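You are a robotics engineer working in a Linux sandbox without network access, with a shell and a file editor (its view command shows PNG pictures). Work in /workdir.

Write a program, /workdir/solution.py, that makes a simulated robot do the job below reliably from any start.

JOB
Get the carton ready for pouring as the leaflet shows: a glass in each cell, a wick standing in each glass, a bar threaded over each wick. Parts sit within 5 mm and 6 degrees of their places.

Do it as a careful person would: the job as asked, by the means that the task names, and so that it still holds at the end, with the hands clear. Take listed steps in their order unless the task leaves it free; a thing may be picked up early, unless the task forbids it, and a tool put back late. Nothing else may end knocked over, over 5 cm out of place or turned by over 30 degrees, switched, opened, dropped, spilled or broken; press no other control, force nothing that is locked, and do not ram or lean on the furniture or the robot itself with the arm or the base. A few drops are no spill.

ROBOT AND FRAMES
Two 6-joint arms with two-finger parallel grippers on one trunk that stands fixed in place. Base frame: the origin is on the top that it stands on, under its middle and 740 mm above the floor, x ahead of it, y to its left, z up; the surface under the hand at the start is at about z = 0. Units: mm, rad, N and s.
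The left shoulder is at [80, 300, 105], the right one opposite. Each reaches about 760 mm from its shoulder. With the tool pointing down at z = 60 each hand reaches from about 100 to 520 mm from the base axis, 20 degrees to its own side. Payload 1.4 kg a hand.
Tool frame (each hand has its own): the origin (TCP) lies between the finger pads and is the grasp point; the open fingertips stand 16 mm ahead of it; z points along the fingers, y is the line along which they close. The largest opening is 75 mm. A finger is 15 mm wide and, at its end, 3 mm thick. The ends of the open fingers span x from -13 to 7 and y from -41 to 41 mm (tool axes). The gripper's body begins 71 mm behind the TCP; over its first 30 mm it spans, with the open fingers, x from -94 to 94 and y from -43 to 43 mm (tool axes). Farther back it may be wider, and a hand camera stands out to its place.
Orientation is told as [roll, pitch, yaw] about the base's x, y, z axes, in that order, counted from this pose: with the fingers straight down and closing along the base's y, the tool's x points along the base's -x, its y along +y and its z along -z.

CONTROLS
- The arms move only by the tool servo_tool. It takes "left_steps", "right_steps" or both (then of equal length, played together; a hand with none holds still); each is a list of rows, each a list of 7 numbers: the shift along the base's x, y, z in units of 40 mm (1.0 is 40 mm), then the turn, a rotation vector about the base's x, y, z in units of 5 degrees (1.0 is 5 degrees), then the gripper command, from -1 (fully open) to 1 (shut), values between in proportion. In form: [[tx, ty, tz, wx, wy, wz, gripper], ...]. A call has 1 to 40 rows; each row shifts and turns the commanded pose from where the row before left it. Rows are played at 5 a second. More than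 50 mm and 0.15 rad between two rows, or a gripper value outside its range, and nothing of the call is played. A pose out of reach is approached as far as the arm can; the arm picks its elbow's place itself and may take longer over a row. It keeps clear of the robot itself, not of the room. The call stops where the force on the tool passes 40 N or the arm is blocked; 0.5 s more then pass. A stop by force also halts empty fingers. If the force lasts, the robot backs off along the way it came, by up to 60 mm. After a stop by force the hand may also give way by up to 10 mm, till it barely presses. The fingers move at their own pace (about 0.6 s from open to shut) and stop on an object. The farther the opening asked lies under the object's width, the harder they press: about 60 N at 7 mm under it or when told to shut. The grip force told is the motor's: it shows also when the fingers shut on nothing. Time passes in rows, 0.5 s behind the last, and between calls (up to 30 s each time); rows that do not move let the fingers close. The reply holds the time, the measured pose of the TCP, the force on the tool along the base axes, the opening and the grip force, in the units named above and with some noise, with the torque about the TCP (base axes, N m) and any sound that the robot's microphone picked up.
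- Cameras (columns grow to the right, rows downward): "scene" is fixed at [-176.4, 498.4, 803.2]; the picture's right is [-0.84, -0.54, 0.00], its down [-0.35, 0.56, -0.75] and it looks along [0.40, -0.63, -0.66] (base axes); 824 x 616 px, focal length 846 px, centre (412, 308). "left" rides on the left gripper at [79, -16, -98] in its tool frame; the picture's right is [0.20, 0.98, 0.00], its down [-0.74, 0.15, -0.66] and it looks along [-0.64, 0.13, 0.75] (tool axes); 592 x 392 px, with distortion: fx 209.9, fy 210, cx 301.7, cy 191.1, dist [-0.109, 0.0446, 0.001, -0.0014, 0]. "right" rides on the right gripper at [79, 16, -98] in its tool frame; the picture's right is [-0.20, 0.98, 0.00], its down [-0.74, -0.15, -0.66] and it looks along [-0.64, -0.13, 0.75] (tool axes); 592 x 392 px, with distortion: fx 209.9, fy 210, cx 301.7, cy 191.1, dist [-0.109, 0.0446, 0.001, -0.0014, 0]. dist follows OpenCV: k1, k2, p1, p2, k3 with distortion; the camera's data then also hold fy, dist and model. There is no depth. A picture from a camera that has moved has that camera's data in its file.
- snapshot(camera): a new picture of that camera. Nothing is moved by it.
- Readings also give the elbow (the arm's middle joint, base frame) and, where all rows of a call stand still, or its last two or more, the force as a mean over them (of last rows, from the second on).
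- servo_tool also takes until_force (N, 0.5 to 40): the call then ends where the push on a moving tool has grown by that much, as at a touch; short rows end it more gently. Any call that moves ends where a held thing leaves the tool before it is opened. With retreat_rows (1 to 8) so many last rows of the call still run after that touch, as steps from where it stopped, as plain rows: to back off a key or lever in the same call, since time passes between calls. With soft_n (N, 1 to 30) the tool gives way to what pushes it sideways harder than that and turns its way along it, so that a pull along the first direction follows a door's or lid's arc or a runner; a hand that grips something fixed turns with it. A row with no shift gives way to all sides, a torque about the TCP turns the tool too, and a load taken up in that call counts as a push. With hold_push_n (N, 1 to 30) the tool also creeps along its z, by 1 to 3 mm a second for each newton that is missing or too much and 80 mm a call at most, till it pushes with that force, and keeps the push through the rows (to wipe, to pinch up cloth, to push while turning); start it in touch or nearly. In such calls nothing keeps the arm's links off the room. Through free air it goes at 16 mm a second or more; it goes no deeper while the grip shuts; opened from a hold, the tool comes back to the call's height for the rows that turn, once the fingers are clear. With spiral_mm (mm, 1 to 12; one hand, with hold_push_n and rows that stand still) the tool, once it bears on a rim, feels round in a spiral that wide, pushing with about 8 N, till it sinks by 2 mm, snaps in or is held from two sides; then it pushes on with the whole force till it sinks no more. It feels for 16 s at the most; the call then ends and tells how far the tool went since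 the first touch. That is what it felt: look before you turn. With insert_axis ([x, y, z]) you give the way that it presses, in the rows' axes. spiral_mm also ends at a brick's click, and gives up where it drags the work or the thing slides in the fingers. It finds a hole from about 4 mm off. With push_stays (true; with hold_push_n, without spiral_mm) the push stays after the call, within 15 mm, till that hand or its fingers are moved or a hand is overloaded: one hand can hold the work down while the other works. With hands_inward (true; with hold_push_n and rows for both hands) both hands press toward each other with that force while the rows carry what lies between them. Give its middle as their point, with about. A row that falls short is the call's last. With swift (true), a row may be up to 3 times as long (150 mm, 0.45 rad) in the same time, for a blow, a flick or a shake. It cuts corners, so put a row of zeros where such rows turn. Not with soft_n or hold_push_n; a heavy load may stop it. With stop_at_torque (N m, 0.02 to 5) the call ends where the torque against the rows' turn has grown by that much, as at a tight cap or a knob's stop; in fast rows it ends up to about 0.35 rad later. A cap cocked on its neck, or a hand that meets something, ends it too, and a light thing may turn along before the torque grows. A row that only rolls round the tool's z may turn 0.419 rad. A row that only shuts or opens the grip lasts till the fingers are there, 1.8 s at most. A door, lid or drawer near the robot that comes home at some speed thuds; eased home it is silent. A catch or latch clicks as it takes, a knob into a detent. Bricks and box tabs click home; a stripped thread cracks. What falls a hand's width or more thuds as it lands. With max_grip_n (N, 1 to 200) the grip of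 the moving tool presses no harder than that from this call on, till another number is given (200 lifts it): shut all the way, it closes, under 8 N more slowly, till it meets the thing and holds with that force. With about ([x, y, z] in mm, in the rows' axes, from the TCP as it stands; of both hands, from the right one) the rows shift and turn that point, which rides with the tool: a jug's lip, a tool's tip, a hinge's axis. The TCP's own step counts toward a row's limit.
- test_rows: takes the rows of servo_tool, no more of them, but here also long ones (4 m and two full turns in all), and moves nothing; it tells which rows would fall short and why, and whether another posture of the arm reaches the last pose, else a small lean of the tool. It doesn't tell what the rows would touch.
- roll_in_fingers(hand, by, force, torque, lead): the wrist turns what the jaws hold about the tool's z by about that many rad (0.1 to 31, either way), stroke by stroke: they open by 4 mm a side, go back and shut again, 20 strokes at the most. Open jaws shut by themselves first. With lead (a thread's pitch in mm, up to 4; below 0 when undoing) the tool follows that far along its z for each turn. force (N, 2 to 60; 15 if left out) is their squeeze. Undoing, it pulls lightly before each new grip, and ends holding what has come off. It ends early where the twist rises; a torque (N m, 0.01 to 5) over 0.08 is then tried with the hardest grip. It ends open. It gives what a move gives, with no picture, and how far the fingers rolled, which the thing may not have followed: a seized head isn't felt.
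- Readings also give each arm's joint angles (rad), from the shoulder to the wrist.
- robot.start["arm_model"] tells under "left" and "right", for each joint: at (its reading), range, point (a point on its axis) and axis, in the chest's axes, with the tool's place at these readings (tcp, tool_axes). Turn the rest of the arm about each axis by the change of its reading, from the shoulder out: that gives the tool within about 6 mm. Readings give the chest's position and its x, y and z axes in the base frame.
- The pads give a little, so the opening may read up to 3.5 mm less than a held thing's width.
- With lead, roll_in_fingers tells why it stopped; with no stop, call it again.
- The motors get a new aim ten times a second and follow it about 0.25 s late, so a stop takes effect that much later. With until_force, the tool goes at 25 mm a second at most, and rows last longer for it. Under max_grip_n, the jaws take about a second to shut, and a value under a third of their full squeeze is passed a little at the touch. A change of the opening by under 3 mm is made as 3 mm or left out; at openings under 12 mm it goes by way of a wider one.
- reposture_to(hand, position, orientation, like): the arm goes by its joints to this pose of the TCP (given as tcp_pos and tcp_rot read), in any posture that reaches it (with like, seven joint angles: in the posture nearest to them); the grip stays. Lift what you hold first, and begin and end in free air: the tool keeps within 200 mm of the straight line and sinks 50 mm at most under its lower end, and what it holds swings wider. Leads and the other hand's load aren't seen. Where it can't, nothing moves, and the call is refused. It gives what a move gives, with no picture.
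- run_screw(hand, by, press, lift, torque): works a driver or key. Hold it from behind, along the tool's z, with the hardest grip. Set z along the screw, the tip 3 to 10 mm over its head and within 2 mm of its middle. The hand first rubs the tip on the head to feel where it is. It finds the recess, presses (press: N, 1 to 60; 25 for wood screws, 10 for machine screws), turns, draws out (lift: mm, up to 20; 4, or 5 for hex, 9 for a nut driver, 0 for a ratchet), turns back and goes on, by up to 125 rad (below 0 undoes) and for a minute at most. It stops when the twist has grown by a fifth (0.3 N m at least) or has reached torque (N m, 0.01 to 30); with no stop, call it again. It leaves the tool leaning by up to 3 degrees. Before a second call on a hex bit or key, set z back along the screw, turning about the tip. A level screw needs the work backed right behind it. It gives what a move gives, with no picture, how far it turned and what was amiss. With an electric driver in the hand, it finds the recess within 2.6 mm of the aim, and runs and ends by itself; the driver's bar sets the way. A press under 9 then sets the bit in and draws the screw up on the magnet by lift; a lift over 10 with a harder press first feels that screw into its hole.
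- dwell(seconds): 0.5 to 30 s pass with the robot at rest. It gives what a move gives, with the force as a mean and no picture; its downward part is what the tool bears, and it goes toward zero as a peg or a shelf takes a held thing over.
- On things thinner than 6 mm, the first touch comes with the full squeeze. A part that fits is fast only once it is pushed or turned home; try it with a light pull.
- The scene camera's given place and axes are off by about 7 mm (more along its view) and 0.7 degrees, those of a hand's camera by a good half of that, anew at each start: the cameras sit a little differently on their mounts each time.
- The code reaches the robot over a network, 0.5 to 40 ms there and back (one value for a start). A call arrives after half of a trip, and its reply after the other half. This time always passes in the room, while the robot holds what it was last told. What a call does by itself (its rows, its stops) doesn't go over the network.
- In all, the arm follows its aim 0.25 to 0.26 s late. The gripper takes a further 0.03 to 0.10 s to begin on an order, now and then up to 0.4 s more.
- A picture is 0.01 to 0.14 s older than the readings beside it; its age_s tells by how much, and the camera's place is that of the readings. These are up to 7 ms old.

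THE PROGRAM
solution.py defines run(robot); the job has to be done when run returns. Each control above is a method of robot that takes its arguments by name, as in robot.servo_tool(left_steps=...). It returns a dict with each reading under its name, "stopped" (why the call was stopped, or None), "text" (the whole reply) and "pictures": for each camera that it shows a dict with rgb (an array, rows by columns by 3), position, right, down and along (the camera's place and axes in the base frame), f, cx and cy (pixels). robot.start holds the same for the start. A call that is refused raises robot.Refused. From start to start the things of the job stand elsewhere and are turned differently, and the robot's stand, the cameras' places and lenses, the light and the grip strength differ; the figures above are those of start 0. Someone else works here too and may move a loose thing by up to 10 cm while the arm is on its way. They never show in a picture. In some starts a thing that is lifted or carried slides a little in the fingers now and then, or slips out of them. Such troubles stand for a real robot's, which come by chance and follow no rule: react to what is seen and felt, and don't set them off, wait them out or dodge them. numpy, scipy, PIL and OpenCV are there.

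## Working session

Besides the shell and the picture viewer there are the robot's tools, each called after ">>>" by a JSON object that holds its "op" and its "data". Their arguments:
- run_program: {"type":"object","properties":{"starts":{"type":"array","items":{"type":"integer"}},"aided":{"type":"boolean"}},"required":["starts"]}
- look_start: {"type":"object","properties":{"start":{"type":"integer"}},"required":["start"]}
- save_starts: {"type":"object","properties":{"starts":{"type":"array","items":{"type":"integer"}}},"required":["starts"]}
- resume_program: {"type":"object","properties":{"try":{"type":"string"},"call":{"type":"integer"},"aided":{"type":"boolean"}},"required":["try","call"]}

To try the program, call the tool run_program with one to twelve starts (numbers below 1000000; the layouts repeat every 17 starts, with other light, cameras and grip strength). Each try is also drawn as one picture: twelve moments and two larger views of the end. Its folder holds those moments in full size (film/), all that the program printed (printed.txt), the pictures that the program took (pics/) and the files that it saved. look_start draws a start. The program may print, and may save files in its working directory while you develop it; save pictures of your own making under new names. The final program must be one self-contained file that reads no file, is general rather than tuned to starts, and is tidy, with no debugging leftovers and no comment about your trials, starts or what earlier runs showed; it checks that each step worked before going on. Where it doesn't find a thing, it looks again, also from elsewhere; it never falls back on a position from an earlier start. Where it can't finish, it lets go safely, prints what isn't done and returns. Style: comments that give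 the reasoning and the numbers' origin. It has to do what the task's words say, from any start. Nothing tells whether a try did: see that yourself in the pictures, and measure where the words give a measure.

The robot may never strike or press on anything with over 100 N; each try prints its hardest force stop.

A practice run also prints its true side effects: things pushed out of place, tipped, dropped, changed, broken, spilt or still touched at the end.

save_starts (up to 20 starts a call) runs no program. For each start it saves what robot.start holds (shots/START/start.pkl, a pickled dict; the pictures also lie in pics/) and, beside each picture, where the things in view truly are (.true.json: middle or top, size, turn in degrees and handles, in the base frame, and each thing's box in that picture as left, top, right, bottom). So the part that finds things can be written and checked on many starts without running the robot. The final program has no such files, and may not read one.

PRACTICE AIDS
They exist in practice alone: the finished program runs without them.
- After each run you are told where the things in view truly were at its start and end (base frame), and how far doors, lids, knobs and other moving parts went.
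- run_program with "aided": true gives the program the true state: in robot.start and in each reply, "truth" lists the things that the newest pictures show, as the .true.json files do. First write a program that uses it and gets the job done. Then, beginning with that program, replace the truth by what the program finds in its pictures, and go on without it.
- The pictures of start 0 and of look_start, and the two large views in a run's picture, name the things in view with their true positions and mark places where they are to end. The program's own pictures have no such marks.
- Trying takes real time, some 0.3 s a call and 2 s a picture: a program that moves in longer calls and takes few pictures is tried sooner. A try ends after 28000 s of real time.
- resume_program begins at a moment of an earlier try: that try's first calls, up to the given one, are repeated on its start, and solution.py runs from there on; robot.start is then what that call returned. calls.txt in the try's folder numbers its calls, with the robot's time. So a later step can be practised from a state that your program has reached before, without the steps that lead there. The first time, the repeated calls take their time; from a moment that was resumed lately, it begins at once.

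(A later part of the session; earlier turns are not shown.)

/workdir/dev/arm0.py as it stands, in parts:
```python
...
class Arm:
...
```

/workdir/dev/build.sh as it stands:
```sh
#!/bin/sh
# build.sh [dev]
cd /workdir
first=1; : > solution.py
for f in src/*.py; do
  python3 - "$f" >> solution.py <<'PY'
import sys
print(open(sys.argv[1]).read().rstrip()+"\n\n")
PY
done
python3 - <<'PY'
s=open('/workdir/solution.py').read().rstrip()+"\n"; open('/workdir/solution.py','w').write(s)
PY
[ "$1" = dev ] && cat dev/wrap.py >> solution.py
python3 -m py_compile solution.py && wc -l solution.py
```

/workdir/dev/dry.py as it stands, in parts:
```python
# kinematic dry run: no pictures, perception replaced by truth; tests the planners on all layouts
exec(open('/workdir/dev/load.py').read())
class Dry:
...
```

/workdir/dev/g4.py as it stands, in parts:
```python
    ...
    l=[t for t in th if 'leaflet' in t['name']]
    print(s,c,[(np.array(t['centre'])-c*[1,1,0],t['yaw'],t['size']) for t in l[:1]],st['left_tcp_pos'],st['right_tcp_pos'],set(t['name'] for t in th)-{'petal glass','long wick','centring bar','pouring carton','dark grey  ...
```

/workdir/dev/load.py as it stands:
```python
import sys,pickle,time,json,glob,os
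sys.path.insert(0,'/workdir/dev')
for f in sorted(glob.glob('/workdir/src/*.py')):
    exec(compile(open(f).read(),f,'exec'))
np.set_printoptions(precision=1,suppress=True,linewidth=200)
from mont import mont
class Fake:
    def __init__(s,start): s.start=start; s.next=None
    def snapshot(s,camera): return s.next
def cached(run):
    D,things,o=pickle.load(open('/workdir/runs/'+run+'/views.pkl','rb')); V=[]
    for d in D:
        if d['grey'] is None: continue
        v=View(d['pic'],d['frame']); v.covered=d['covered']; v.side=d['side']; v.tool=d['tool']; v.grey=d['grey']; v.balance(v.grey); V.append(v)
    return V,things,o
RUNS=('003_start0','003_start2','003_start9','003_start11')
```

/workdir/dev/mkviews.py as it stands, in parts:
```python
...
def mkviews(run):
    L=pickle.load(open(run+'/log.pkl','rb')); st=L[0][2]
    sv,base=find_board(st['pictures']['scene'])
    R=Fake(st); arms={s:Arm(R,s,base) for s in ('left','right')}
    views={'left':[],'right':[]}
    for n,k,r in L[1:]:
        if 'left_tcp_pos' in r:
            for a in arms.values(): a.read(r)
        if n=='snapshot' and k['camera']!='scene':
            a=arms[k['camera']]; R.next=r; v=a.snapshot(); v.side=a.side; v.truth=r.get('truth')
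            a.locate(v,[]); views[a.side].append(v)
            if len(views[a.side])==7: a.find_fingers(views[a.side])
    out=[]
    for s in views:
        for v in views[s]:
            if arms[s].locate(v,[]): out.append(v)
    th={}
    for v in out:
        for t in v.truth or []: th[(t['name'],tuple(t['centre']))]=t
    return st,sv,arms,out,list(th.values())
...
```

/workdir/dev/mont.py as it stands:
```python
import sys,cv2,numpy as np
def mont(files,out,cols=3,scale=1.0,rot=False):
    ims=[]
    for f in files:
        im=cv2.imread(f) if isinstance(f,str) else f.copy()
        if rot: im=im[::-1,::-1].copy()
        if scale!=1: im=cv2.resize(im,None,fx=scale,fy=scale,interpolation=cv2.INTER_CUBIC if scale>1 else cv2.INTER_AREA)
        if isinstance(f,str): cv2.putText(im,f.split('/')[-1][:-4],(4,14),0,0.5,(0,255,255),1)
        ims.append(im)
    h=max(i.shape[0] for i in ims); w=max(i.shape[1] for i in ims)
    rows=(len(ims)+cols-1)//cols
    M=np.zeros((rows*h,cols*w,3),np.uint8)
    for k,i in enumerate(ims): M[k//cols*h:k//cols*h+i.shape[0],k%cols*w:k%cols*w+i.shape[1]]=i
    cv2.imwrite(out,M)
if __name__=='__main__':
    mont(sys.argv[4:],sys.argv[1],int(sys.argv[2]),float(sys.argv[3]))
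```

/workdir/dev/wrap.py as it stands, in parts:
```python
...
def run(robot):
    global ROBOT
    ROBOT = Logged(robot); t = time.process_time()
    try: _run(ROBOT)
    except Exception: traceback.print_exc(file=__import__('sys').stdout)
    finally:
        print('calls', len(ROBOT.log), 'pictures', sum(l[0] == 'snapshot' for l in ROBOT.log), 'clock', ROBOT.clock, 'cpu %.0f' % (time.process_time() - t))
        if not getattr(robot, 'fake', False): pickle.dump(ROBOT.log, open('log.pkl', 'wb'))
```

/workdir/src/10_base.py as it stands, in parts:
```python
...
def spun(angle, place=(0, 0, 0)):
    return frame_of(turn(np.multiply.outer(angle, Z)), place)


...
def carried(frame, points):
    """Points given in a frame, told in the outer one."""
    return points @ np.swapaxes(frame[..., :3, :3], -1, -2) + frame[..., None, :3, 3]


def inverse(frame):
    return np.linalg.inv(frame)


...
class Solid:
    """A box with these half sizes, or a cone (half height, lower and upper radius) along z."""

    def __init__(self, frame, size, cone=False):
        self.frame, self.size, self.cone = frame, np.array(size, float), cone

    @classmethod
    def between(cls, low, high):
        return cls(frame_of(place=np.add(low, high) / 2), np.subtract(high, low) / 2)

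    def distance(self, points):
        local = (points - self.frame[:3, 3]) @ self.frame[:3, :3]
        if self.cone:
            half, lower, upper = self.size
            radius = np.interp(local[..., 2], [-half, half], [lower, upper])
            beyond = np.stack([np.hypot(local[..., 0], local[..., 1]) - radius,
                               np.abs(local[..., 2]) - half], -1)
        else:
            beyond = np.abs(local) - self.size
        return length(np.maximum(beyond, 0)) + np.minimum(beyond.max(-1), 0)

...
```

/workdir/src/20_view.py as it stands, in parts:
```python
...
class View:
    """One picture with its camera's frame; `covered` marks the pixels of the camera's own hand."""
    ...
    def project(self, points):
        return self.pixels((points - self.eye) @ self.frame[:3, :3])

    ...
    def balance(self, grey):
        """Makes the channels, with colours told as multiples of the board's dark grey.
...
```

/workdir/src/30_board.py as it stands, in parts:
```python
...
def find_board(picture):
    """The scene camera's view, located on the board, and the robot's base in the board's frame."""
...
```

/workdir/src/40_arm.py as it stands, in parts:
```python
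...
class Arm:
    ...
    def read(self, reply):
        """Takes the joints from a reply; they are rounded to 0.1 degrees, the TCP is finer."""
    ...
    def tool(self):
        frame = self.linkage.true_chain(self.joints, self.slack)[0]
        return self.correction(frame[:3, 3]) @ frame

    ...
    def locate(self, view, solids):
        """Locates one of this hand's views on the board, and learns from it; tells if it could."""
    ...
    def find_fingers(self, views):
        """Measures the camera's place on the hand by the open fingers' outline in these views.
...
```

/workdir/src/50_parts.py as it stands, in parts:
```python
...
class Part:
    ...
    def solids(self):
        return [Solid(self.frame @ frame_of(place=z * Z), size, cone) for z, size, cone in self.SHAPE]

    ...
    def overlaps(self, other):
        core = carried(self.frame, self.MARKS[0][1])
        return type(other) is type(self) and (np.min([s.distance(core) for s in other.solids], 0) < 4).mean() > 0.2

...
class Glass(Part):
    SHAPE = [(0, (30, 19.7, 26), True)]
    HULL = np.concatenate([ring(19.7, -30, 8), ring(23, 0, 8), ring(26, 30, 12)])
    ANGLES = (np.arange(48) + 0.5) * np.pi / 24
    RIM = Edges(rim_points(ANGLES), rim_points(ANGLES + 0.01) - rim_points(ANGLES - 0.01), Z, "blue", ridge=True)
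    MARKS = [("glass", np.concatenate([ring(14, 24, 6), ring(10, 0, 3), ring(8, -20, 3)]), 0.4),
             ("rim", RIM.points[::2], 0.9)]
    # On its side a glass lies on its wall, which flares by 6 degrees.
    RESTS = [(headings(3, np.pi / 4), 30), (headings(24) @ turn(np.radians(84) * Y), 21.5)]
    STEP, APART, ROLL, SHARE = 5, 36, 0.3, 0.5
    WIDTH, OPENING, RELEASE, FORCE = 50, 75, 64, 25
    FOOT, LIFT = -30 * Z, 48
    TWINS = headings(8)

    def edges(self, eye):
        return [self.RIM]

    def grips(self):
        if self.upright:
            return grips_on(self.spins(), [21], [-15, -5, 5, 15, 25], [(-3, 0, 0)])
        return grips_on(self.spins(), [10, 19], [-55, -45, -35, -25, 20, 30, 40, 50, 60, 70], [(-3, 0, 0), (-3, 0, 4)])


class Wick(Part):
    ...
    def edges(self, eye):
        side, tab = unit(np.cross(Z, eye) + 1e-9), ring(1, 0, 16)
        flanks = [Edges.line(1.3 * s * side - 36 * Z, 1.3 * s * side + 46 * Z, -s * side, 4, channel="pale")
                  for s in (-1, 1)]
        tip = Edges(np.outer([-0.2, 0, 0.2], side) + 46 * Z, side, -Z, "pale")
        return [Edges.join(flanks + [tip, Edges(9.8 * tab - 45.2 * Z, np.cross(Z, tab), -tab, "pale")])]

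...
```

```bash
cd /workdir && python3 - <<'EOF'
p='/workdir/src/10_base.py'; s=open(p).read()
s=s.replace('''    """A box with these half sizes, or a cone (half height, lower and upper radius) along z."""

    def __init__(self, frame, size, cone=False):
        self.frame, self.size, self.cone = frame, np.array(size, float), cone
''','''    """A box with these half sizes, or a cone (half height, lower and upper radius) along z.

    A cone with a wall thickness is a tube.
    """

    def __init__(self, frame, size, cone=False, wall=np.inf):
        self.frame, self.size, self.cone, self.wall = frame, np.array(size, float), cone, wall
''')
s=s.replace('''            radius = np.interp(local[..., 2], [-half, half], [lower, upper])
            beyond = np.stack([np.hypot(local[..., 0], local[..., 1]) - radius,
                               np.abs(local[..., 2]) - half], -1)
''','''            outside = np.hypot(local[..., 0], local[..., 1]) - np.interp(local[..., 2], [-half, half], [lower, upper])
            beyond = np.stack([np.maximum(outside, -outside - self.wall), np.abs(local[..., 2]) - half], -1)
''')
open(p,'w').write(s)
p='/workdir/src/50_parts.py'; s=open(p).read()
s=s.replace("size, cone) for z, size, cone in self.SHAPE]","*shape) for z, *shape in self.SHAPE]")
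s=s.replace("SHAPE = [(0, (30, 19.7, 26), True)]","SHAPE = [(0, (30, 19.7, 26), True, 3.5), (-15, (15, 19.7, 22.8), True)]")
s=s.replace("(np.min([s.distance(core) for s in other.solids], 0) < 4).mean() > 0.2","(np.min([s.distance(core) for s in other.solids], 0) < 4).mean() > 0.2")
open(p,'w').write(s)
EOF
dev/build.sh dev; export OMP_NUM_THREADS=1; (python3 dev/dry.py q 3 11 2>&1 | grep -v "thread miss\|lowered" | cut -c1-170 > /tmp/a.txt &  python3 dev/dry.py q 13 14 16 2>&1 | grep -v "thread miss\|lowered\|^wick\|^bar" | cut -c1-170; wait; cat /tmp/a.txt)
```

```text
1554 solution.py
== start 13 [ 365. -120.    0.] 4 glasses
glass [-116.   41.   43.] right 3.2 [  0. -93.  46.]
TROUBLE no arm can take the glass
6s
== start 14 [ 315. -220.    0.] 4 glasses
glass [-117.  106.   43.] right 3.1 [ 0. 93. 46.]
glass [-114.  255.   43.] right 3.2 [ 0. 31. 46.]
glass [ 84. 193.  43.] right 3.4 [  0. -31.  46.]
glass [ 24. 448.  21.] left 6.9 [-100.  220.   43.]
glass [-100.   220.    43.1] right 3.2 [  0. -93.  46.]
47s
== start 16 [ 365. -120.    0.] 4 glasses
glass [-232.  138.   21.] right 6.6 [  0. -31.  46.]
glass [-81. 160.  43.] right 3.3 [  0. -93.  46.]
glass [106. -48.  43.] right 3.6 [ 0. 31. 46.]
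glass [  8. 349.  43.] left 3.9 [ 0. 93. 46.]
36s
== start 3 [ 365. -220.    0.] 4 glasses
glass [-99. 131.  43.] right 3.1 [ 0. 31. 46.]
glass [ -1. 210.  43.] right 3.4 [  0. -31.  46.]
glass [-107.  431.   21.] left 5.9 [-120.  240.   43.]
glass [-119.8  240.    43.3] right 3.2 [  0. -93.  46.]
glass [131. 342.  43.] left 5.7 [ 0. 93. 46.]
wick [ -90. -195.   59.] right 0.6 [  0.  -92.8  67. ]
wick [ -30. -195.   59.] right 0.6 [ -0.  -30.8  67. ]
wick [  30. -195.   59.] right 0.6 [-0.1 31.2 67. ]
wick [  90. -195.   59.] right 0.7 [ 0.1 93.1 67. ]
bar [ -90. -295.   28.] right 7.0 [  0.  -92.4  79. ]
bar [ -30. -295.   28.] right 7.1 [ -0.1 -30.4  79. ]
bar [  30. -295.   28.] right 7.2 [-0.2 31.6 79. ]
bar [  90. -295.   28.] right 7.6 [-0.1 93.4 79. ]
43s
== start 11 [ 315. -220.    0.] 4 glasses
glass [-126.  126.   43.] right 3.1 [ 0. 93. 46.]
glass [  80. -108.   43.] right 3.2 [ 0. 31. 46.]
glass [-155.  265.   43.] right 3.2 [  0. -31.  46.]
TROUBLE no arm can take the glass
14s
```

>>> {"op": "run_program", "data": {"starts": [0], "aided": true}}

```text
start 0: the program ran to its end; ended at 544 s after 333 calls; force stops 0; side effects: none; picture: runs/005_start0/film.png
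truly, at the start (base frame, mm): petal glass middle [248.0, 32.0, 43.0], turned -2.0 degrees; long wick middle [225.0, -365.0, 59.0], turned -90.0 degrees; centring bar middle [225.0, -465.0, 28.0], turned -90.0 degrees; petal glass middle [156.0, 25.0, 43.0], turned 49.0 degrees; long wick middle [285.0, -365.0, 59.0], turned -90.0 degrees; centring bar middle [285.0, -465.0, 28.0], turned -90.0 degrees; petal glass middle [313.0, 172.0, 43.0], turned 80.0 degrees; long wick middle [345.0, -365.0, 59.0], turned -90.0 degrees; centring bar middle [345.0, -465.0, 28.0], turned -90.0 degrees; petal glass middle [410.0, -97.0, 43.0], turned -88.0 degrees; long wick middle [405.0, -365.0, 59.0], turned -90.0 degrees; centring bar middle [405.0, -465.0, 28.0], turned -90.0 degrees; pouring carton middle [315.0, -170.0, 30.0], turned -90.0 degrees; dark grey work board middle [315.0, -170.0, 14.0], turned -90.0 degrees; wicking leaflet middle [590.0, -198.0, 133.0], turned -90.0 degrees
truly, at the end (base frame, mm): petal glass middle [315.0, -265.0, 46.0], turned -46.0 degrees; long wick middle [312.0, -202.0, 69.0], turned -42.0 degrees; centring bar middle [315.0, -138.0, 79.0], turned 0.0 degrees; petal glass middle [315.0, -138.0, 46.0], turned 46.0 degrees; long wick middle [315.0, -139.0, 69.0], turned -55.0 degrees; centring bar middle [316.0, -264.0, 79.0], turned 0.0 degrees; petal glass middle [317.0, -81.0, 46.0], turned 45.0 degrees; long wick middle [314.0, -79.0, 69.0], turned -40.0 degrees; centring bar middle [347.0, -465.0, 28.0], turned -90.0 degrees; petal glass middle [314.0, -200.0, 46.0], turned -45.0 degrees; long wick middle [315.0, -263.0, 69.0], turned -67.0 degrees; centring bar middle [405.0, -465.0, 28.0], turned -90.0 degrees; pouring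 carton middle [315.0, -170.0, 30.0], turned -90.0 degrees; dark grey work board middle [315.0, -170.0, 14.0], turned -90.0 degrees; wicking leaflet middle [590.0, -198.0, 133.0], turned -90.0 degrees
 [-0.2 -0.3 -1.4]
    #269 bar True 0.90 at [ -1.4  31.3 103.8] moved [-2.  -0.1 -1.1] tilt 2 yaw 178 err [-2.4  0.3  1.8] true tilt 3 yaw -1
   lowered [-2.1 -0.3 -9. ]
    #271 bar True 0.90 at [-1.8 30.9 84.8] moved [0.  0.  0.2] tilt 3 yaw 178 err [-2.8 -0.1  1.8] true tilt 4 yaw -2
   lowered [ -2.5  -0.6 -28. ]
    #280 bar True 0.87 at [-1.4 31.5 81.5] moved [-0.1 -0.   0.3] tilt 0 yaw -180 err [-3.4  0.5  2.5] true tilt 1 yaw 0
    #283 bar True 0.99 at [-0.6 32.  81.2] moved [ 0.8  0.5 -0.3] tilt 0 yaw -180 err [-1.6 -0.   2.2] true tilt 0 yaw 1
bar [ -30.  -295.1   28.5] right 9.3 [  0.5 -93.2  79. ]
    #286 bar True 1.00 at [ -30.1 -294.8   28.8] moved [-0.1  0.3  0.2] tilt 0 yaw 90 err [-0.1  0.2  0.8] true tilt 0 yaw -90
    #288 bar True 1.00 at [ -30.1 -294.7   29.1] moved [-0.   0.1  0.3] tilt 0 yaw 90 err [-0.1  0.3  1.1] true tilt 0 yaw -90
    #293 bar True 0.79 at [ -27.2 -296.6   51.9] moved [ 0.   1.  -0.3] tilt 4 yaw 90 err [-0.2  0.4  0.9] true tilt 6 yaw -90
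    #295 bar True 0.75 at [  0.7 -93.7 136.6] moved [0.4 0.  1.6] tilt 17 yaw 180 err [-1.3  0.3  2.6] true tilt 15 yaw 0
   thread miss [ 1.  -0.9 15.4]
    #298 bar True 0.72 at [ -0.3 -92.9 121.5] moved [-0.4 -0.  -0.1] tilt 9 yaw -180 err [-1.3  0.1  2.5] true tilt 8 yaw 0
   thread miss [-0.3 -0.2  0.2]
    #300 bar True 0.78 at [  1.3 -92.7 103.7] moved [0.3 0.1 1.4] tilt 8 yaw -179 err [-0.7  0.3  3.7] true tilt 4 yaw 1
   lowered [ 0.8 -0.  -9.6]
    #302 bar True 0.97 at [  1.9 -92.7  84.1] moved [-0.6 -0.1 -2.2] tilt 1 yaw -180 err [-1.1  0.3  1.1] true tilt 2 yaw 1
   lowered [  1.4  -0.1 -29.2]
    #311 bar True 1.00 at [  0.3 -93.4  80.9] moved [-0.  -0.   0.2] tilt 1 yaw -180 err [-0.7  0.6  1.9] true tilt 0 yaw 0
    #314 bar True 0.99 at [  0.8 -93.5  80.8] moved [ 0.4 -0.1 -0. ] tilt 1 yaw -180 err [-0.2  0.5  1.8] true tilt 0 yaw 0
bar [  29.8 -294.7   28.6] right 9.4 [ -0.8 -31.2  79. ]
    #317 bar True 0.99 at [  30.  -294.4   29.1] moved [0.1 0.3 0.5] tilt 0 yaw 90 err [-0.   0.6  1.1] true tilt 0 yaw -90
    #319 bar True 1.00 at [  30.  -294.2   29.4] moved [0.1 0.2 0.3] tilt 0 yaw 90 err [0.  0.8 1.4] true tilt 0 yaw -90
    #331 bar True 0.77 at [  32.6 -301.9   35.6] moved [  2.   -7.3 -19.3] tilt 12 yaw 89 err [ 0.6 -6.9  7.6] true tilt 0 yaw -90
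    #333 bar False 0.17 at [ -1.3 -31.9 135.6] moved [0. 0. 0.] tilt 12 yaw 179 err [-2.3 62.1 56.6] true tilt 0 yaw 0
Not done: the bar is not seen in the fingers
calls 334 pictures 102 clock 543.6 cpu 47
```

```bash
cd /workdir && head -95 runs/005_start0/printed.txt | cut -c1-150; tail -18 runs/005_start0/calls.txt | cut -c1-200; ls runs/005_start0/pics | tail -8
```

```text
glass [-159.   195.    42.9] right 3.3 [ 0. 31. 46.]
    #36 glass True 1.00 at [-158.9  194.7   42.9] moved [ 0.1 -0.3  0. ] tilt 0 yaw 4 err [ 0.1 -0.3 -0.1] true tilt 0 yaw 49
    #38 glass True 1.00 at [-158.9  194.6   43.1] moved [ 0.  -0.1  0.2] tilt 0 yaw 3 err [ 0.1 -0.4  0.1] true tilt 0 yaw 49
    #42 glass True 0.90 at [-159.4  191.2   63.8] moved [-0.2 -1.1  0.8] tilt 3 yaw 4 err [-0.4 -0.8  0.8] true tilt 4 yaw 49
    #44 glass True 0.90 at [-5.2 27.  93.4] moved [-0.1 -0.9  0.6] tilt 9 yaw 0 err [-0.2 -2.   0.4] true tilt 9 yaw 46
    #47 glass True 0.93 at [-3.5 28.2 84.6] moved [ 0.  -0.1  0.1] tilt 8 yaw -0 err [-0.5 -1.8  0.6] true tilt 9 yaw 45
    #50 glass True 1.00 at [-0.4 31.8 52.6] moved [ 0.   0.7 -0.5] tilt 2 yaw -0 err [-0.4 -1.2  0.6] true tilt 3 yaw 45
    #60 glass True 1.00 at [-1.  32.2 45.9] moved [ 0.3  1.4 -1. ] tilt 1 yaw 0 err [ 0.   0.2 -0.1] true tilt 1 yaw 46
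    #63 glass True 0.98 at [-1.1 32.6 45.7] moved [-0.1  0.4 -0.1] tilt 0 yaw 1 err [-0.1  0.6 -0.3] true tilt 0 yaw 46
glass [-66.9 201.9  42.9] right 3.3 [  0. -93.  46.]
    #66 glass True 1.00 at [-67.1 201.8  43.1] moved [-0.1 -0.1  0.2] tilt 0 yaw -2 err [-0.1 -0.2  0.1] true tilt 0 yaw -2
    #68 glass True 1.00 at [-67.1 201.9  43. ] moved [-0.   0.  -0.1] tilt 0 yaw -2 err [-0.1 -0.1 -0. ] true tilt 0 yaw -2
    #74 glass True 1.00 at [-65.9 202.3  63.6] moved [ 0.6 -0.3  0.4] tilt 3 yaw -2 err [0.1 0.3 0.6] true tilt 3 yaw -2
    #76 glass True 1.00 at [ -4.2 -95.1  90.3] moved [-0.2 -0.3 -0.3] tilt 10 yaw -45 err [-0.2 -0.1  0.3] true tilt 10 yaw -45
    #80 glass True 0.97 at [ -4.  -93.4  86.5] moved [-0.1  0.7  0.6] tilt 10 yaw -46 err [-0.   0.6  0.5] true tilt 10 yaw -45
    #87 glass True 0.97 at [ -1.4 -93.6  53.5] moved [ 0.  -0.3 -0.2] tilt 2 yaw -45 err [-0.4  0.4  0.5] true tilt 2 yaw -45
    #92 glass True 0.97 at [  0.9 -94.3  46.4] moved [-0.   0.1  0.1] tilt 0 yaw -45 err [-0.1  0.7  0.4] true tilt 0 yaw -45
    #95 glass True 1.00 at [  1.2 -94.4  46.2] moved [ 0.3 -0.2 -0.2] tilt 0 yaw -45 err [0.2 0.6 0.2] true tilt 0 yaw -45
glass [95.3 72.7 43.1] right 3.5 [  0. -31.  46.]
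    #98 glass True 1.00 at [94.9 72.7 43. ] moved [-0.4  0.1 -0.2] tilt 0 yaw 47 err [-0.1 -0.3 -0. ] true tilt 0 yaw -88
    #100 glass True 0.96 at [95.1 72.9 42.8] moved [ 0.3  0.2 -0.1] tilt 0 yaw 47 err [ 0.1 -0.1 -0.2] true tilt 0 yaw -88
    #110 glass True 0.80 at [94.3 71.  63.6] moved [0.5 0.6 0.3] tilt 3 yaw 46 err [ 0.3 -0.  -0.4] true tilt 3 yaw -89
    #112 glass True 0.94 at [-10.2 -34.4  95.7] moved [-0.5 -1.3  0.6] tilt 10 yaw 89 err [-0.2 -0.4 -0.3] true tilt 10 yaw -46
    #117 glass True 0.93 at [ -4.5 -34.2  86.1] moved [-0.2 -1.   0.6] tilt 8 yaw 91 err [-0.5 -1.2  1.1] true tilt 9 yaw -45
    #121 glass True 1.00 at [ -0.3 -30.   52.9] moved [ 0.1  0.7 -0.5] tilt 2 yaw 89 err [-0.3 -1.  -0.1] true tilt 2 yaw -45
    #125 glass True 1.00 at [ -0.6 -29.8  46. ] moved [ 0.1  0.8 -0.5] tilt 1 yaw 90 err [0.4 0.2 0. ] true tilt 1 yaw -45
    #128 glass True 0.96 at [ -1.  -29.5  45.8] moved [-0.5  0.3 -0.2] tilt 0 yaw 91 err [-0.   0.5 -0.2] true tilt 0 yaw -45
glass [ -1.9 342.1  43. ] left 4.0 [ 0. 93. 46.]
    #131 glass True 1.00 at [ -1.9 342.   43.4] moved [ 0.  -0.1  0.4] tilt 0 yaw -11 err [ 0.1 -0.   0.4] true tilt 0 yaw 80
    #133 glass True 0.98 at [ -2.3 342.1  43.3] moved [-0.4  0.2 -0.1] tilt 0 yaw -11 err [-0.3  0.1  0.3] true tilt 0 yaw 80
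    #138 glass True 0.90 at [ -4.7 343.4  66.9] moved [-0.2  0.6  1.4] tilt 5 yaw -10 err [-0.7  0.4  0.9] true tilt 5 yaw 80
    #140 glass True 0.86 at [-2.6 97.8 95.6] moved [-0.1  1.1  0.6] tilt 6 yaw -45 err [-0.6  1.8  0.6] true tilt 7 yaw 45
    #143 glass True 1.00 at [-2.1 97.5 85.7] moved [-0.6  1.4  0.9] tilt 5 yaw -44 err [-1.1  3.5  1.7] true tilt 6 yaw 45
    #146 glass True 0.97 at [ 0.8 92.8 53.8] moved [ 0.6 -1.4 -1.1] tilt 2 yaw -46 err [-0.2  1.8  0.8] true tilt 3 yaw 45
    #156 glass True 1.00 at [ 1.  91.4 47.1] moved [ 0.1 -0.8 -0.5] tilt 2 yaw -45 err [-0.   1.4  0.1] true tilt 2 yaw 45
    #159 glass True 0.98 at [ 1.7 89.3 45.9] moved [ 0.7 -2.1 -1.2] tilt 1 yaw -45 err [-0.3 -0.7 -0.1] true tilt 0 yaw 45
wick [ -90.2 -195.2   59.2] right 0.8 [ -0.5 -30.2  67. ]
    #163 wick True 0.97 at [ -90.  -195.3   59.1] moved [ 0.1 -0.1 -0.1] tilt 0 yaw -15 err [-0.  -0.3  0.1] true tilt 0 yaw -90
    #165 wick True 0.86 at [ -89.8 -195.3   59. ] moved [ 0.2  0.1 -0.1] tilt 0 yaw -15 err [ 0.2 -0.3 -0. ] true tilt 0 yaw -90
    #169 wick True 0.95 at [ -94.2 -194.2   81.5] moved [ 2.1 -1.6 -3. ] tilt 6 yaw -15 err [ 1.8 -1.2 -0.5] true tilt 8 yaw -90
    #171 wick True 0.95 at [ -9.1 -36.  135.7] moved [ 1.7  1.  -1. ] tilt 14 yaw 30 err [ 2.9  2.  -0.3] true tilt 17 yaw -44
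    #173 wick True 0.93 at [-10.3 -33.5 128.8] moved [ 0.4  0.  -1.6] tilt 15 yaw 31 err [ 3.7  1.5 -2.2] true tilt 17 yaw -44
    #175 wick True 0.78 at [ -2.3 -30.4  75.6] moved [-0.7  0.2  0.3] tilt 2 yaw 30 err [ 2.7  1.6 -2.4] true tilt 3 yaw -42
    #178 wick True 0.62 at [ -0.2 -31.2  66.6] moved [ 0.8  0.1 -0.9] tilt 1 yaw 30 err [ 2.8  1.8 -3.4] true tilt 1 yaw -42
    #181 wick True 0.69 at [ -0.8 -31.2  66.5] moved [-0.6 -0.  -0.1] tilt 1 yaw 30 err [ 2.2  0.8 -2.5] true tilt 0 yaw -42
wick [ -30.2 -195.1   59.2] right 0.7 [-0.5 31.8 67. ]
    #184 wick True 0.97 at [ -29.8 -195.2   59.4] moved [ 0.4 -0.1  0.2] tilt 0 yaw -19 err [ 0.2 -0.2  0.4] true tilt 0 yaw -90
    #186 wick True 0.88 at [ -29.8 -195.    59.2] moved [-0.1  0.2 -0.2] tilt 0 yaw -19 err [0.2 0.  0.2] true tilt 0 yaw -90
    #191 wick True 0.93 at [ -33.8 -194.    82.2] moved [ 1.3 -0.9 -2.1] tilt 6 yaw -19 err [-0.8 -0.   0.2] true tilt 6 yaw -90
    #193 wick True 0.83 at [ -9.8  27.8 136.3] moved [ 0.8  0.4 -0.4] tilt 14 yaw 15 err [ 0.2 -0.2  0.3] true tilt 13 yaw -55
    #196 wick True 0.84 at [ -7.9  26.  131.2] moved [ 0.3  0.2 -0.7] tilt 14 yaw 15 err [ 0.1 -0.  -0.8] true tilt 13 yaw -56
    #199 wick True 0.67 at [-1.3 31.5 73.9] moved [ 0.8  0.6 -1.2] tilt 1 yaw 15 err [ 1.7  0.5 -2.1] true tilt 1 yaw -56
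    #201 wick True 0.60 at [-0.2 31.2 66.5] moved [ 0.6  0.4 -0.6] tilt 0 yaw 15 err [ 1.8  1.2 -2.5] true tilt 1 yaw -56
    #204 wick True 0.69 at [ 0.1 31.4 66.8] moved [0.3 0.2 0.3] tilt 1 yaw 15 err [ 2.1  0.4 -2.2] true tilt 0 yaw -56
wick [  29.8 -195.1   59.3] right 0.7 [ 0.8 91.2 67. ]
    #207 wick True 0.92 at [  29.8 -195.2   59.2] moved [ 0.  -0.1 -0.1] tilt 0 yaw -4 err [-0.2 -0.2  0.2] true tilt 0 yaw -90
    #209 wick True 0.90 at [  30.2 -195.3   59.7] moved [ 0.4 -0.1  0.5] tilt 0 yaw -4 err [ 0.2 -0.3  0.7] true tilt 0 yaw -90
    #213 wick True 0.93 at [  27.3 -195.5   81.8] moved [-0.5 -0.6 -2.7] tilt 5 yaw -4 err [-0.7 -0.5  0.8] true tilt 5 yaw -90
    #215 wick True 1.00 at [ -8.4  86.3 136.7] moved [ 1.1  1.2 -1. ] tilt 12 yaw 46 err [ 0.6  0.3 -0.3] true tilt 12 yaw -40
    #217 wick True 0.91 at [ -5.7  85.3 129.8] moved [ 0.3  0.2 -1. ] tilt 12 yaw 45 err [ 0.3  0.3 -1.2] true tilt 12 yaw -41
    #219 wick True 0.74 at [ 1.4 91.8 74.4] moved [ 1.5  1.3 -1.5] tilt 1 yaw 45 err [ 2.4  1.8 -2.6] true tilt 1 yaw -40
    #222 wick True 0.66 at [ 0.7 91.8 66.2] moved [ 0.5  0.3 -0.7] tilt 0 yaw 45 err [ 2.7  2.8 -2.8] true tilt 2 yaw -40
    #225 wick True 0.73 at [ 0.8 92.2 66.7] moved [0.2 0.4 0.5] tilt 1 yaw 45 err [ 1.8  1.2 -2.3] true tilt 0 yaw -40
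wick [  89.8 -195.2   59.3] right 0.7 [  0.6 -93.7  67. ]
    #228 wick True 0.97 at [  90.  -195.    59.4] moved [0.2 0.2 0.2] tilt 0 yaw 6 err [-0.  -0.   0.4] true tilt 0 yaw -90
    #230 wick True 0.83 at [  89.6 -194.8   58.9] moved [-0.4  0.3 -0.5] tilt 1 yaw 6 err [-0.4  0.2 -0.1] true tilt 0 yaw -90
    #237 wick True 0.89 at [  87.6 -195.2   83.8] moved [-0.9 -0.6 -1.9] tilt 5 yaw 6 err [-1.4 -0.2 -0.2] true tilt 4 yaw -90
    #239 wick True 0.68 at [-13.3 -96.9 138.8] moved [ 2.   0.3 -0.8] tilt 16 yaw 30 err [ 0.7  0.1 -0.2] true tilt 16 yaw -67
    #241 wick True 0.75 at [-11.3 -95.9 126.9] moved [ 0.3  0.1 -0.5] tilt 15 yaw 31 err [ 0.7  0.1 -1.1] true tilt 14 yaw -66
    #245 wick True 0.77 at [ -1.9 -93.3  74.2] moved [-1.3 -0.2 -0.4] tilt 5 yaw 31 err [ 0.1 -0.3 -1.8] true tilt 2 yaw -65
    #249 wick True 0.61 at [  1.2 -93.3  67.1] moved [ 0.1  0.1 -0.1] tilt 1 yaw 30 err [ 0.2 -0.3 -1.9] true tilt 3 yaw -66
    #252 wick True 0.68 at [  0.5 -93.2  67.3] moved [-0.8  0.1  0.3] tilt 1 yaw 29 err [ 1.5 -0.2 -1.7] true tilt 0 yaw -66
bar [ -89.9 -295.2   28.6] right 8.4 [ 0.1 31.4 79. ]
    #255 bar True 1.00 at [ -90.  -294.6   28.9] moved [-0.1  0.6  0.3] tilt 0 yaw 90 err [-0.   0.4  0.9] true tilt 0 yaw -90
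    #257 bar True 1.00 at [ -89.6 -294.    29.6] moved [0.4 0.6 0.7] tilt 0 yaw 90 err [0.4 1.  1.6] true tilt 0 yaw -90
    #261 bar True 0.69 at [ -92.3 -292.7   55. ] moved [-0.8  0.2  0.5] tilt 6 yaw 90 err [-0.3  1.3  2. ] true tilt 6 yaw -90
    #263 bar True 0.73 at [ -2.   31.2 133.1] moved [0.4 0.1 2.6] tilt 14 yaw 179 err [-1.   0.2  4.1] true tilt 10 yaw 0
   thread miss [-2.  -0.  12.4]
    #267 bar True 0.72 at [  0.3  31.1 119.4] moved [-0.2 -0.  -1.7] tilt 6 yaw 179 err [-0.7  0.1  2.4] true tilt 5 yaw -2
   thread miss [-0.2 -0.3 -1.4]
    #269 bar True 0.90 at [ -1.4  31.3 103.8] moved [-2.  -0.1 -1.1] tilt 2 yaw 178 err [-2.4  0.3  1.8] true tilt 3 yaw -1
   lowered [-2.1 -0.3 -9. ]
    #271 bar True 0.90 at [-1.8 30.9 84.8] moved [0.  0.  0.2] tilt 3 yaw 178 err [-2.8 -0.1  1.8] true tilt 4 yaw -2
   lowered [ -2.5  -0.6 -28. ]
    #280 bar True 0.87 at [-1.4 31.5 81.5] moved [-0.1 -0.   0.3] tilt 0 yaw -180 err [-3.4  0.5  2.5] true tilt 1 yaw 0
    #283 bar True 0.99 at [-0.6 32.  81.2] moved [ 0.8  0.5 -0.3] tilt 0 yaw -180 err [-1.6 -0.   2.2] true tilt 0 yaw 1
bar [ -30.  -295.1   28.5] right 9.3 [  0.5 -93.2  79. ]
    #286 bar True 1.00 at [ -30.1 -294.8   28.8] moved [-0.1  0.3  0.2] tilt 0 yaw 90 err [-0.1  0.2  0.8] true tilt 0 yaw -90
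    #288 bar True 1.00 at [ -30.1 -294.7   29.1] moved [-0.   0.1  0.3] tilt 0 yaw 90 err [-0.1  0.3  1.1] true tilt 0 yaw -90
    #293 bar True 0.79 at [ -27.2 -296.6   51.9] moved [ 0.   1.  -0.3] tilt 4 yaw 90 err [-0.2  0.4  0.9] true tilt 6 yaw -90
    #295 bar True 0.75 at [  0.7 -93.7 136.6] moved [0.4 0.  1.6] tilt 17 yaw 180 err [-1.3  0.3  2.6] true tilt 15 yaw 0
   thread miss [ 1.  -0.9 15.4]
    #298 bar True 0.72 at [ -0.3 -92.9 121.5] moved [-0.4 -0.  -0.1] tilt 9 yaw -180 err [-1.3  0.1  2.5] true tilt 8 yaw 0
   thread miss [-0.3 -0.2  0.2]
    #300 bar True 0.78 at [  1.3 -92.7 103.7] moved [0.3 0.1 1.4] tilt 8 yaw -179 err [-0.7  0.3  3.7] true tilt 4 yaw 1
316 518.1 s servo_tool
317 518.1 s snapshot
318 520.1 s servo_tool
319 520.1 s snapshot
320 521.7 s servo_tool
321 523.5 s servo_tool
322 525.0 s servo_tool
323 526.6 s servo_tool
324 528.1 s servo_tool
325 529.7 s servo_tool
326 531.2 s servo_tool
327 532.8 s servo_tool
328 534.3 s servo_tool
329 535.4 s servo_tool
330 537.8 s servo_tool
331 537.8 s snapshot
332 543.6 s servo_tool
333 543.6 s snapshot
359_right.json
359_right.png
361_right.json
361_right.png
374_right.json
374_right.png
376_right.json
376_right.png
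```

```bash
cd /workdir && cat > dev/relog.py <<'EOF'
exec(open('/workdir/dev/load.py').read())
KINDS={'petal glass':Glass,'long wick':Wick,'centring bar':Bar}
def readlog(run):
    L=pickle.load(open('/workdir/runs/'+run+'/log.pkl','rb'))
    for n,k,r in L[1:]:
        for p in (r.get('pictures') or {}).values():
            if p.get('rgb') is None: p['rgb']=cv2.imdecode(p.pop('png'),1)
    return L
def truth_parts(truth,o):
    return [KINDS[t['name']](spun(np.radians(t['yaw']),np.array(t['centre'])-o)) for t in truth or [] if t['name'] in KINDS]
def relog(run):
    """views by call number, located"""
    f='/workdir/runs/'+run+'/relog.pkl'
    if os.path.exists(f): D,o=pickle.load(open(f,'rb'))
    else:
        L=readlog(run); st=L[0][2]; sv,base=find_board(st['pictures']['scene'])
        C=[t['centre'] for n,k,r in L for t in r.get('truth') or [] if t['name']=='pouring carton']
        o=np.array(C[0])*[1,1,0] if C else inverse(base)[:3,3]*[1,1,0]
        R=Fake(st); arms={s:Arm(R,s,base) for s in ('left','right')}; own={'left':[],'right':[]}; D={}
        for i,(n,k,r) in enumerate(L):
            if i and 'left_tcp_pos' in r:
                for a in arms.values(): a.read(r)
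            if n=='snapshot' and k['camera']!='scene':
                a=arms[k['camera']]; R.next=r; v=a.snapshot(); e=v.frame
                ok=a.locate(v,[s for p in truth_parts(r.get('truth'),o) for s in p.solids]); own[a.side].append(v)
                if len(own[a.side])==8:
                    a.find_fingers(own[a.side])
                    for w in own[a.side]*2: a.locate(w,[])
                own[a.side]=own[a.side][:9]
                D[i]=dict(pic=r['pictures'][a.side],frame=v.frame,covered=v.covered,side=a.side,tool=v.tool,grey=a.grey,truth=r.get('truth'),located=ok,gap=v.gap,expected=e,count=v.fit.count,share=v.fit.share,spread=v.fit.spread,joints=v.joints)
        pickle.dump((D,o),open(f,'wb'))
    class Lazy(dict):
        def __missing__(s,i):
            d=D[i]; v=View(d['pic'],d['frame']); v.__dict__.update({k:x for k,x in d.items() if k!='pic'}); v.balance(v.grey); v.n=i; v.parts=truth_parts(v.truth,o); return v
    V=Lazy(); V.ids=sorted(D); V.D=D
    return V,o
def crop(v,at,size=150,scale=3,parts=(),chan=None):
    px=v.project(np.asarray(at,float)); px=np.round(px)
    src=v.rgb[...,::-1].copy() if chan is None else cv2.cvtColor(np.clip(chan*255,0,255).astype(np.uint8),cv2.COLOR_GRAY2BGR)
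    im=cv2.resize(cv2.getRectSubPix(src,(size+1,size+1),tuple(map(float,px))),None,fx=scale,fy=scale,interpolation=cv2.INTER_CUBIC)
    for p in parts:
        for e in p.edges(carried(inverse(p.frame),v.eye[None])[0]):
            for q in v.project(carried(p.frame,e.points)):
                q=(q-px+size/2+.5)*scale-.5; cv2.circle(im,(int(round(q[0])),int(round(q[1]))),1,(0,0,255),-1)
    im=im[::-1,::-1].copy(); cv2.putText(im,str(getattr(v,'n','')),(4,16),0,.55,(0,255,255),1); return im
EOF
cat > dev/v1.py <<'EOF'
exec(open('/workdir/dev/relog.py').read())
V,o=relog(sys.argv[1]); size=int(sys.argv[2]); cols=int(sys.argv[3])
mont([crop(V[int(i)],V[int(i)].tool[:3,3]+V[int(i)].tool[:3,2]*20,size,1100/cols/size) for i in sys.argv[4:]],'pics/a.png',cols)
EOF
export OMP_NUM_THREADS=1; python3 dev/v1.py 005_start0 190 3 257 261 267 269 280 283 319 331 199
```

```text
Traceback (most recent call last):
  File "/workdir/dev/v1.py", line 2, in <module>
    V,o=relog(sys.argv[1]); size=int(sys.argv[2]); cols=int(sys.argv[3])
        ~~~~~^^^^^^^^^^^^^
  File "<string>", line 16, in relog
  File "<string>", line 4, in readlog
FileNotFoundError: [Errno 2] No such file or directory: '/workdir/runs/005_start0/log.pkl'
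```

View /workdir/pics/a.png

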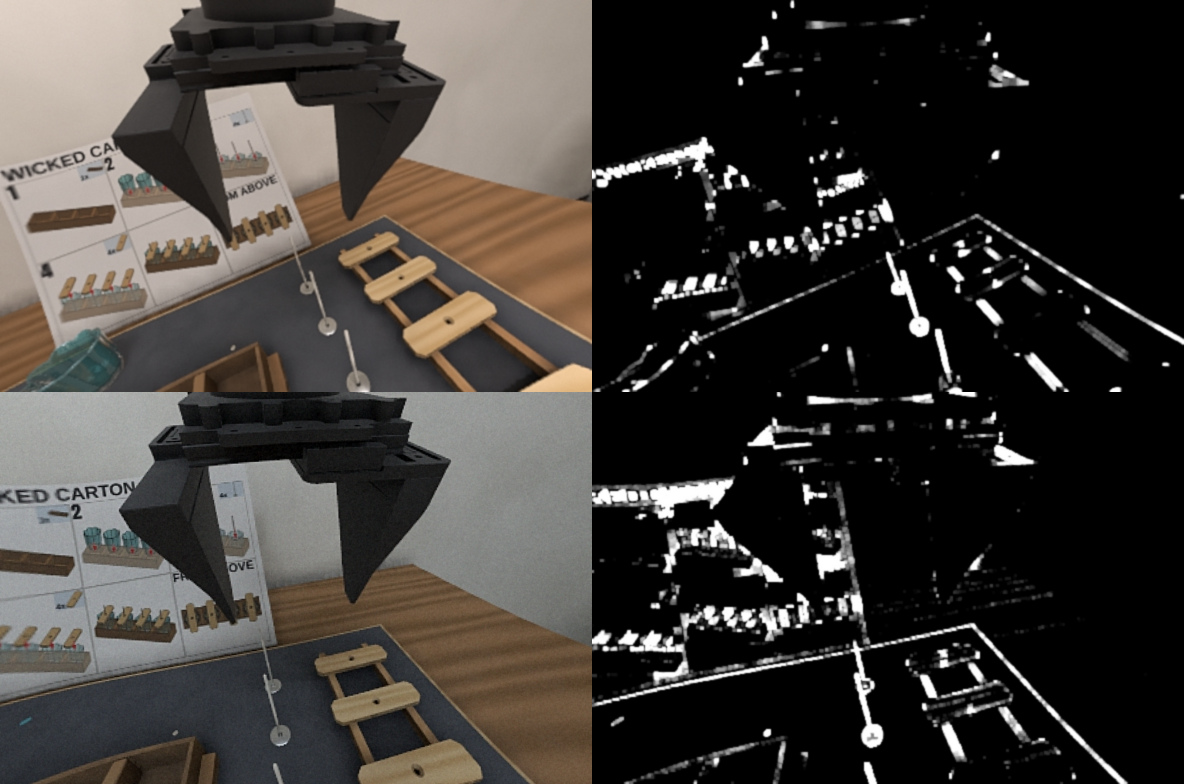

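```bash
cd /workdir && ls -la runs/005_start0 runs/003_start0 | head -40; tail -5 runs/005_start0/printed.txt; ls runs/005_start0/pics | wc -l; cat runs/005_start0/pics/376_right.json
```

```text
runs/003_start0:
total 150888
drwxr-xr-x  4 agent agent     4096 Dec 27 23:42 .
drwxr-xr-x 11 agent agent     4096 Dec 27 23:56 ..
-rw-r--r--  1 agent agent     3855 Jan  1  1970 calls.txt
drwxr-xr-x  2 agent agent     4096 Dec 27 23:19 film
-rw-r--r--  1 agent agent  1470788 Jan  1  1970 film.png
-rw-r--r--  1 agent agent  1392126 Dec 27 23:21 fit0.pkl
-rw-r--r--  1 agent agent 67887092 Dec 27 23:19 log.pkl
drwxr-xr-x  2 agent agent    12288 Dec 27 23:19 pics
-rw-r--r--  1 agent agent   101231 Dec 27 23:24 poses.pkl
-rw-r--r--  1 agent agent        0 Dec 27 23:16 printed.txt
-rw-r--r--  1 agent agent     4746 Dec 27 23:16 solution.py
-rw-r--r--  1 agent agent 83604052 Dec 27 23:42 views.pkl

runs/005_start0:
total 1572
drwxr-xr-x  4 agent agent    4096 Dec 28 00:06 .
drwxr-xr-x 11 agent agent    4096 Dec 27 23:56 ..
-rw-r--r--  1 agent agent    7286 Jan  1  1970 calls.txt
drwxr-xr-x  2 agent agent    4096 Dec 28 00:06 film
-rw-r--r--  1 agent agent 1478828 Jan  1  1970 film.png
drwxr-xr-x  2 agent agent   12288 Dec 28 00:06 pics
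-rw-r--r--  1 agent agent   11644 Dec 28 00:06 printed.txt
-rw-r--r--  1 agent agent   79159 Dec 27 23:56 solution.py
    #319 bar True 1.00 at [  30.  -294.2   29.4] moved [0.1 0.2 0.3] tilt 0 yaw 90 err [0.  0.8 1.4] true tilt 0 yaw -90
    #331 bar True 0.77 at [  32.6 -301.9   35.6] moved [  2.   -7.3 -19.3] tilt 12 yaw 89 err [ 0.6 -6.9  7.6] true tilt 0 yaw -90
    #333 bar False 0.17 at [ -1.3 -31.9 135.6] moved [0. 0. 0.] tilt 12 yaw 179 err [-2.3 62.1 56.6] true tilt 0 yaw 0
Not done: the bar is not seen in the fingers
calls 334 pictures 102 clock 543.6 cpu 47
210
{"position": [208.5, -182.3, 249.5], "right": [0.1998, 0.9797, -0.0134], "down": [0.5983, -0.1112, 0.7935], "along": [0.7759, -0.1665, -0.6084], "f": 209.9, "cx": 301.7, "cy": 191.1, "fy": 210.0, "dist": [-0.109, 0.0446, 0.001, -0.0014, 0], "model": "radial", "age_s": 0.117}
```

```bash
cd /workdir && sed -i "s/if not getattr(robot, 'fake', False): pickle/if 'Replay' not in type(robot).__name__: pickle/" dev/wrap.py && python3 - <<'EOF'
import glob,sys,cv2
sys.path.insert(0,'dev')
from mont import mont
F=sorted(glob.glob('runs/005_start0/pics/*.png'))[3:]
ids=[int(l.split()[0]) for l in open('runs/005_start0/calls.txt') if 'snapshot' in l]
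M=dict(zip(ids,F)); ims=[]
for i in (257,261,267,269,280,283,319,331,199):
    im=cv2.imread(M[i])[::-1,::-1][110:330,180:400].copy(); im=cv2.resize(im,None,fx=1.7,fy=1.7,interpolation=cv2.INTER_CUBIC); cv2.putText(im,str(i),(4,16),0,.55,(0,255,255),1); ims.append(im)
mont(ims,'pics/a.png',3)
EOF
```

```text
(no output)
```

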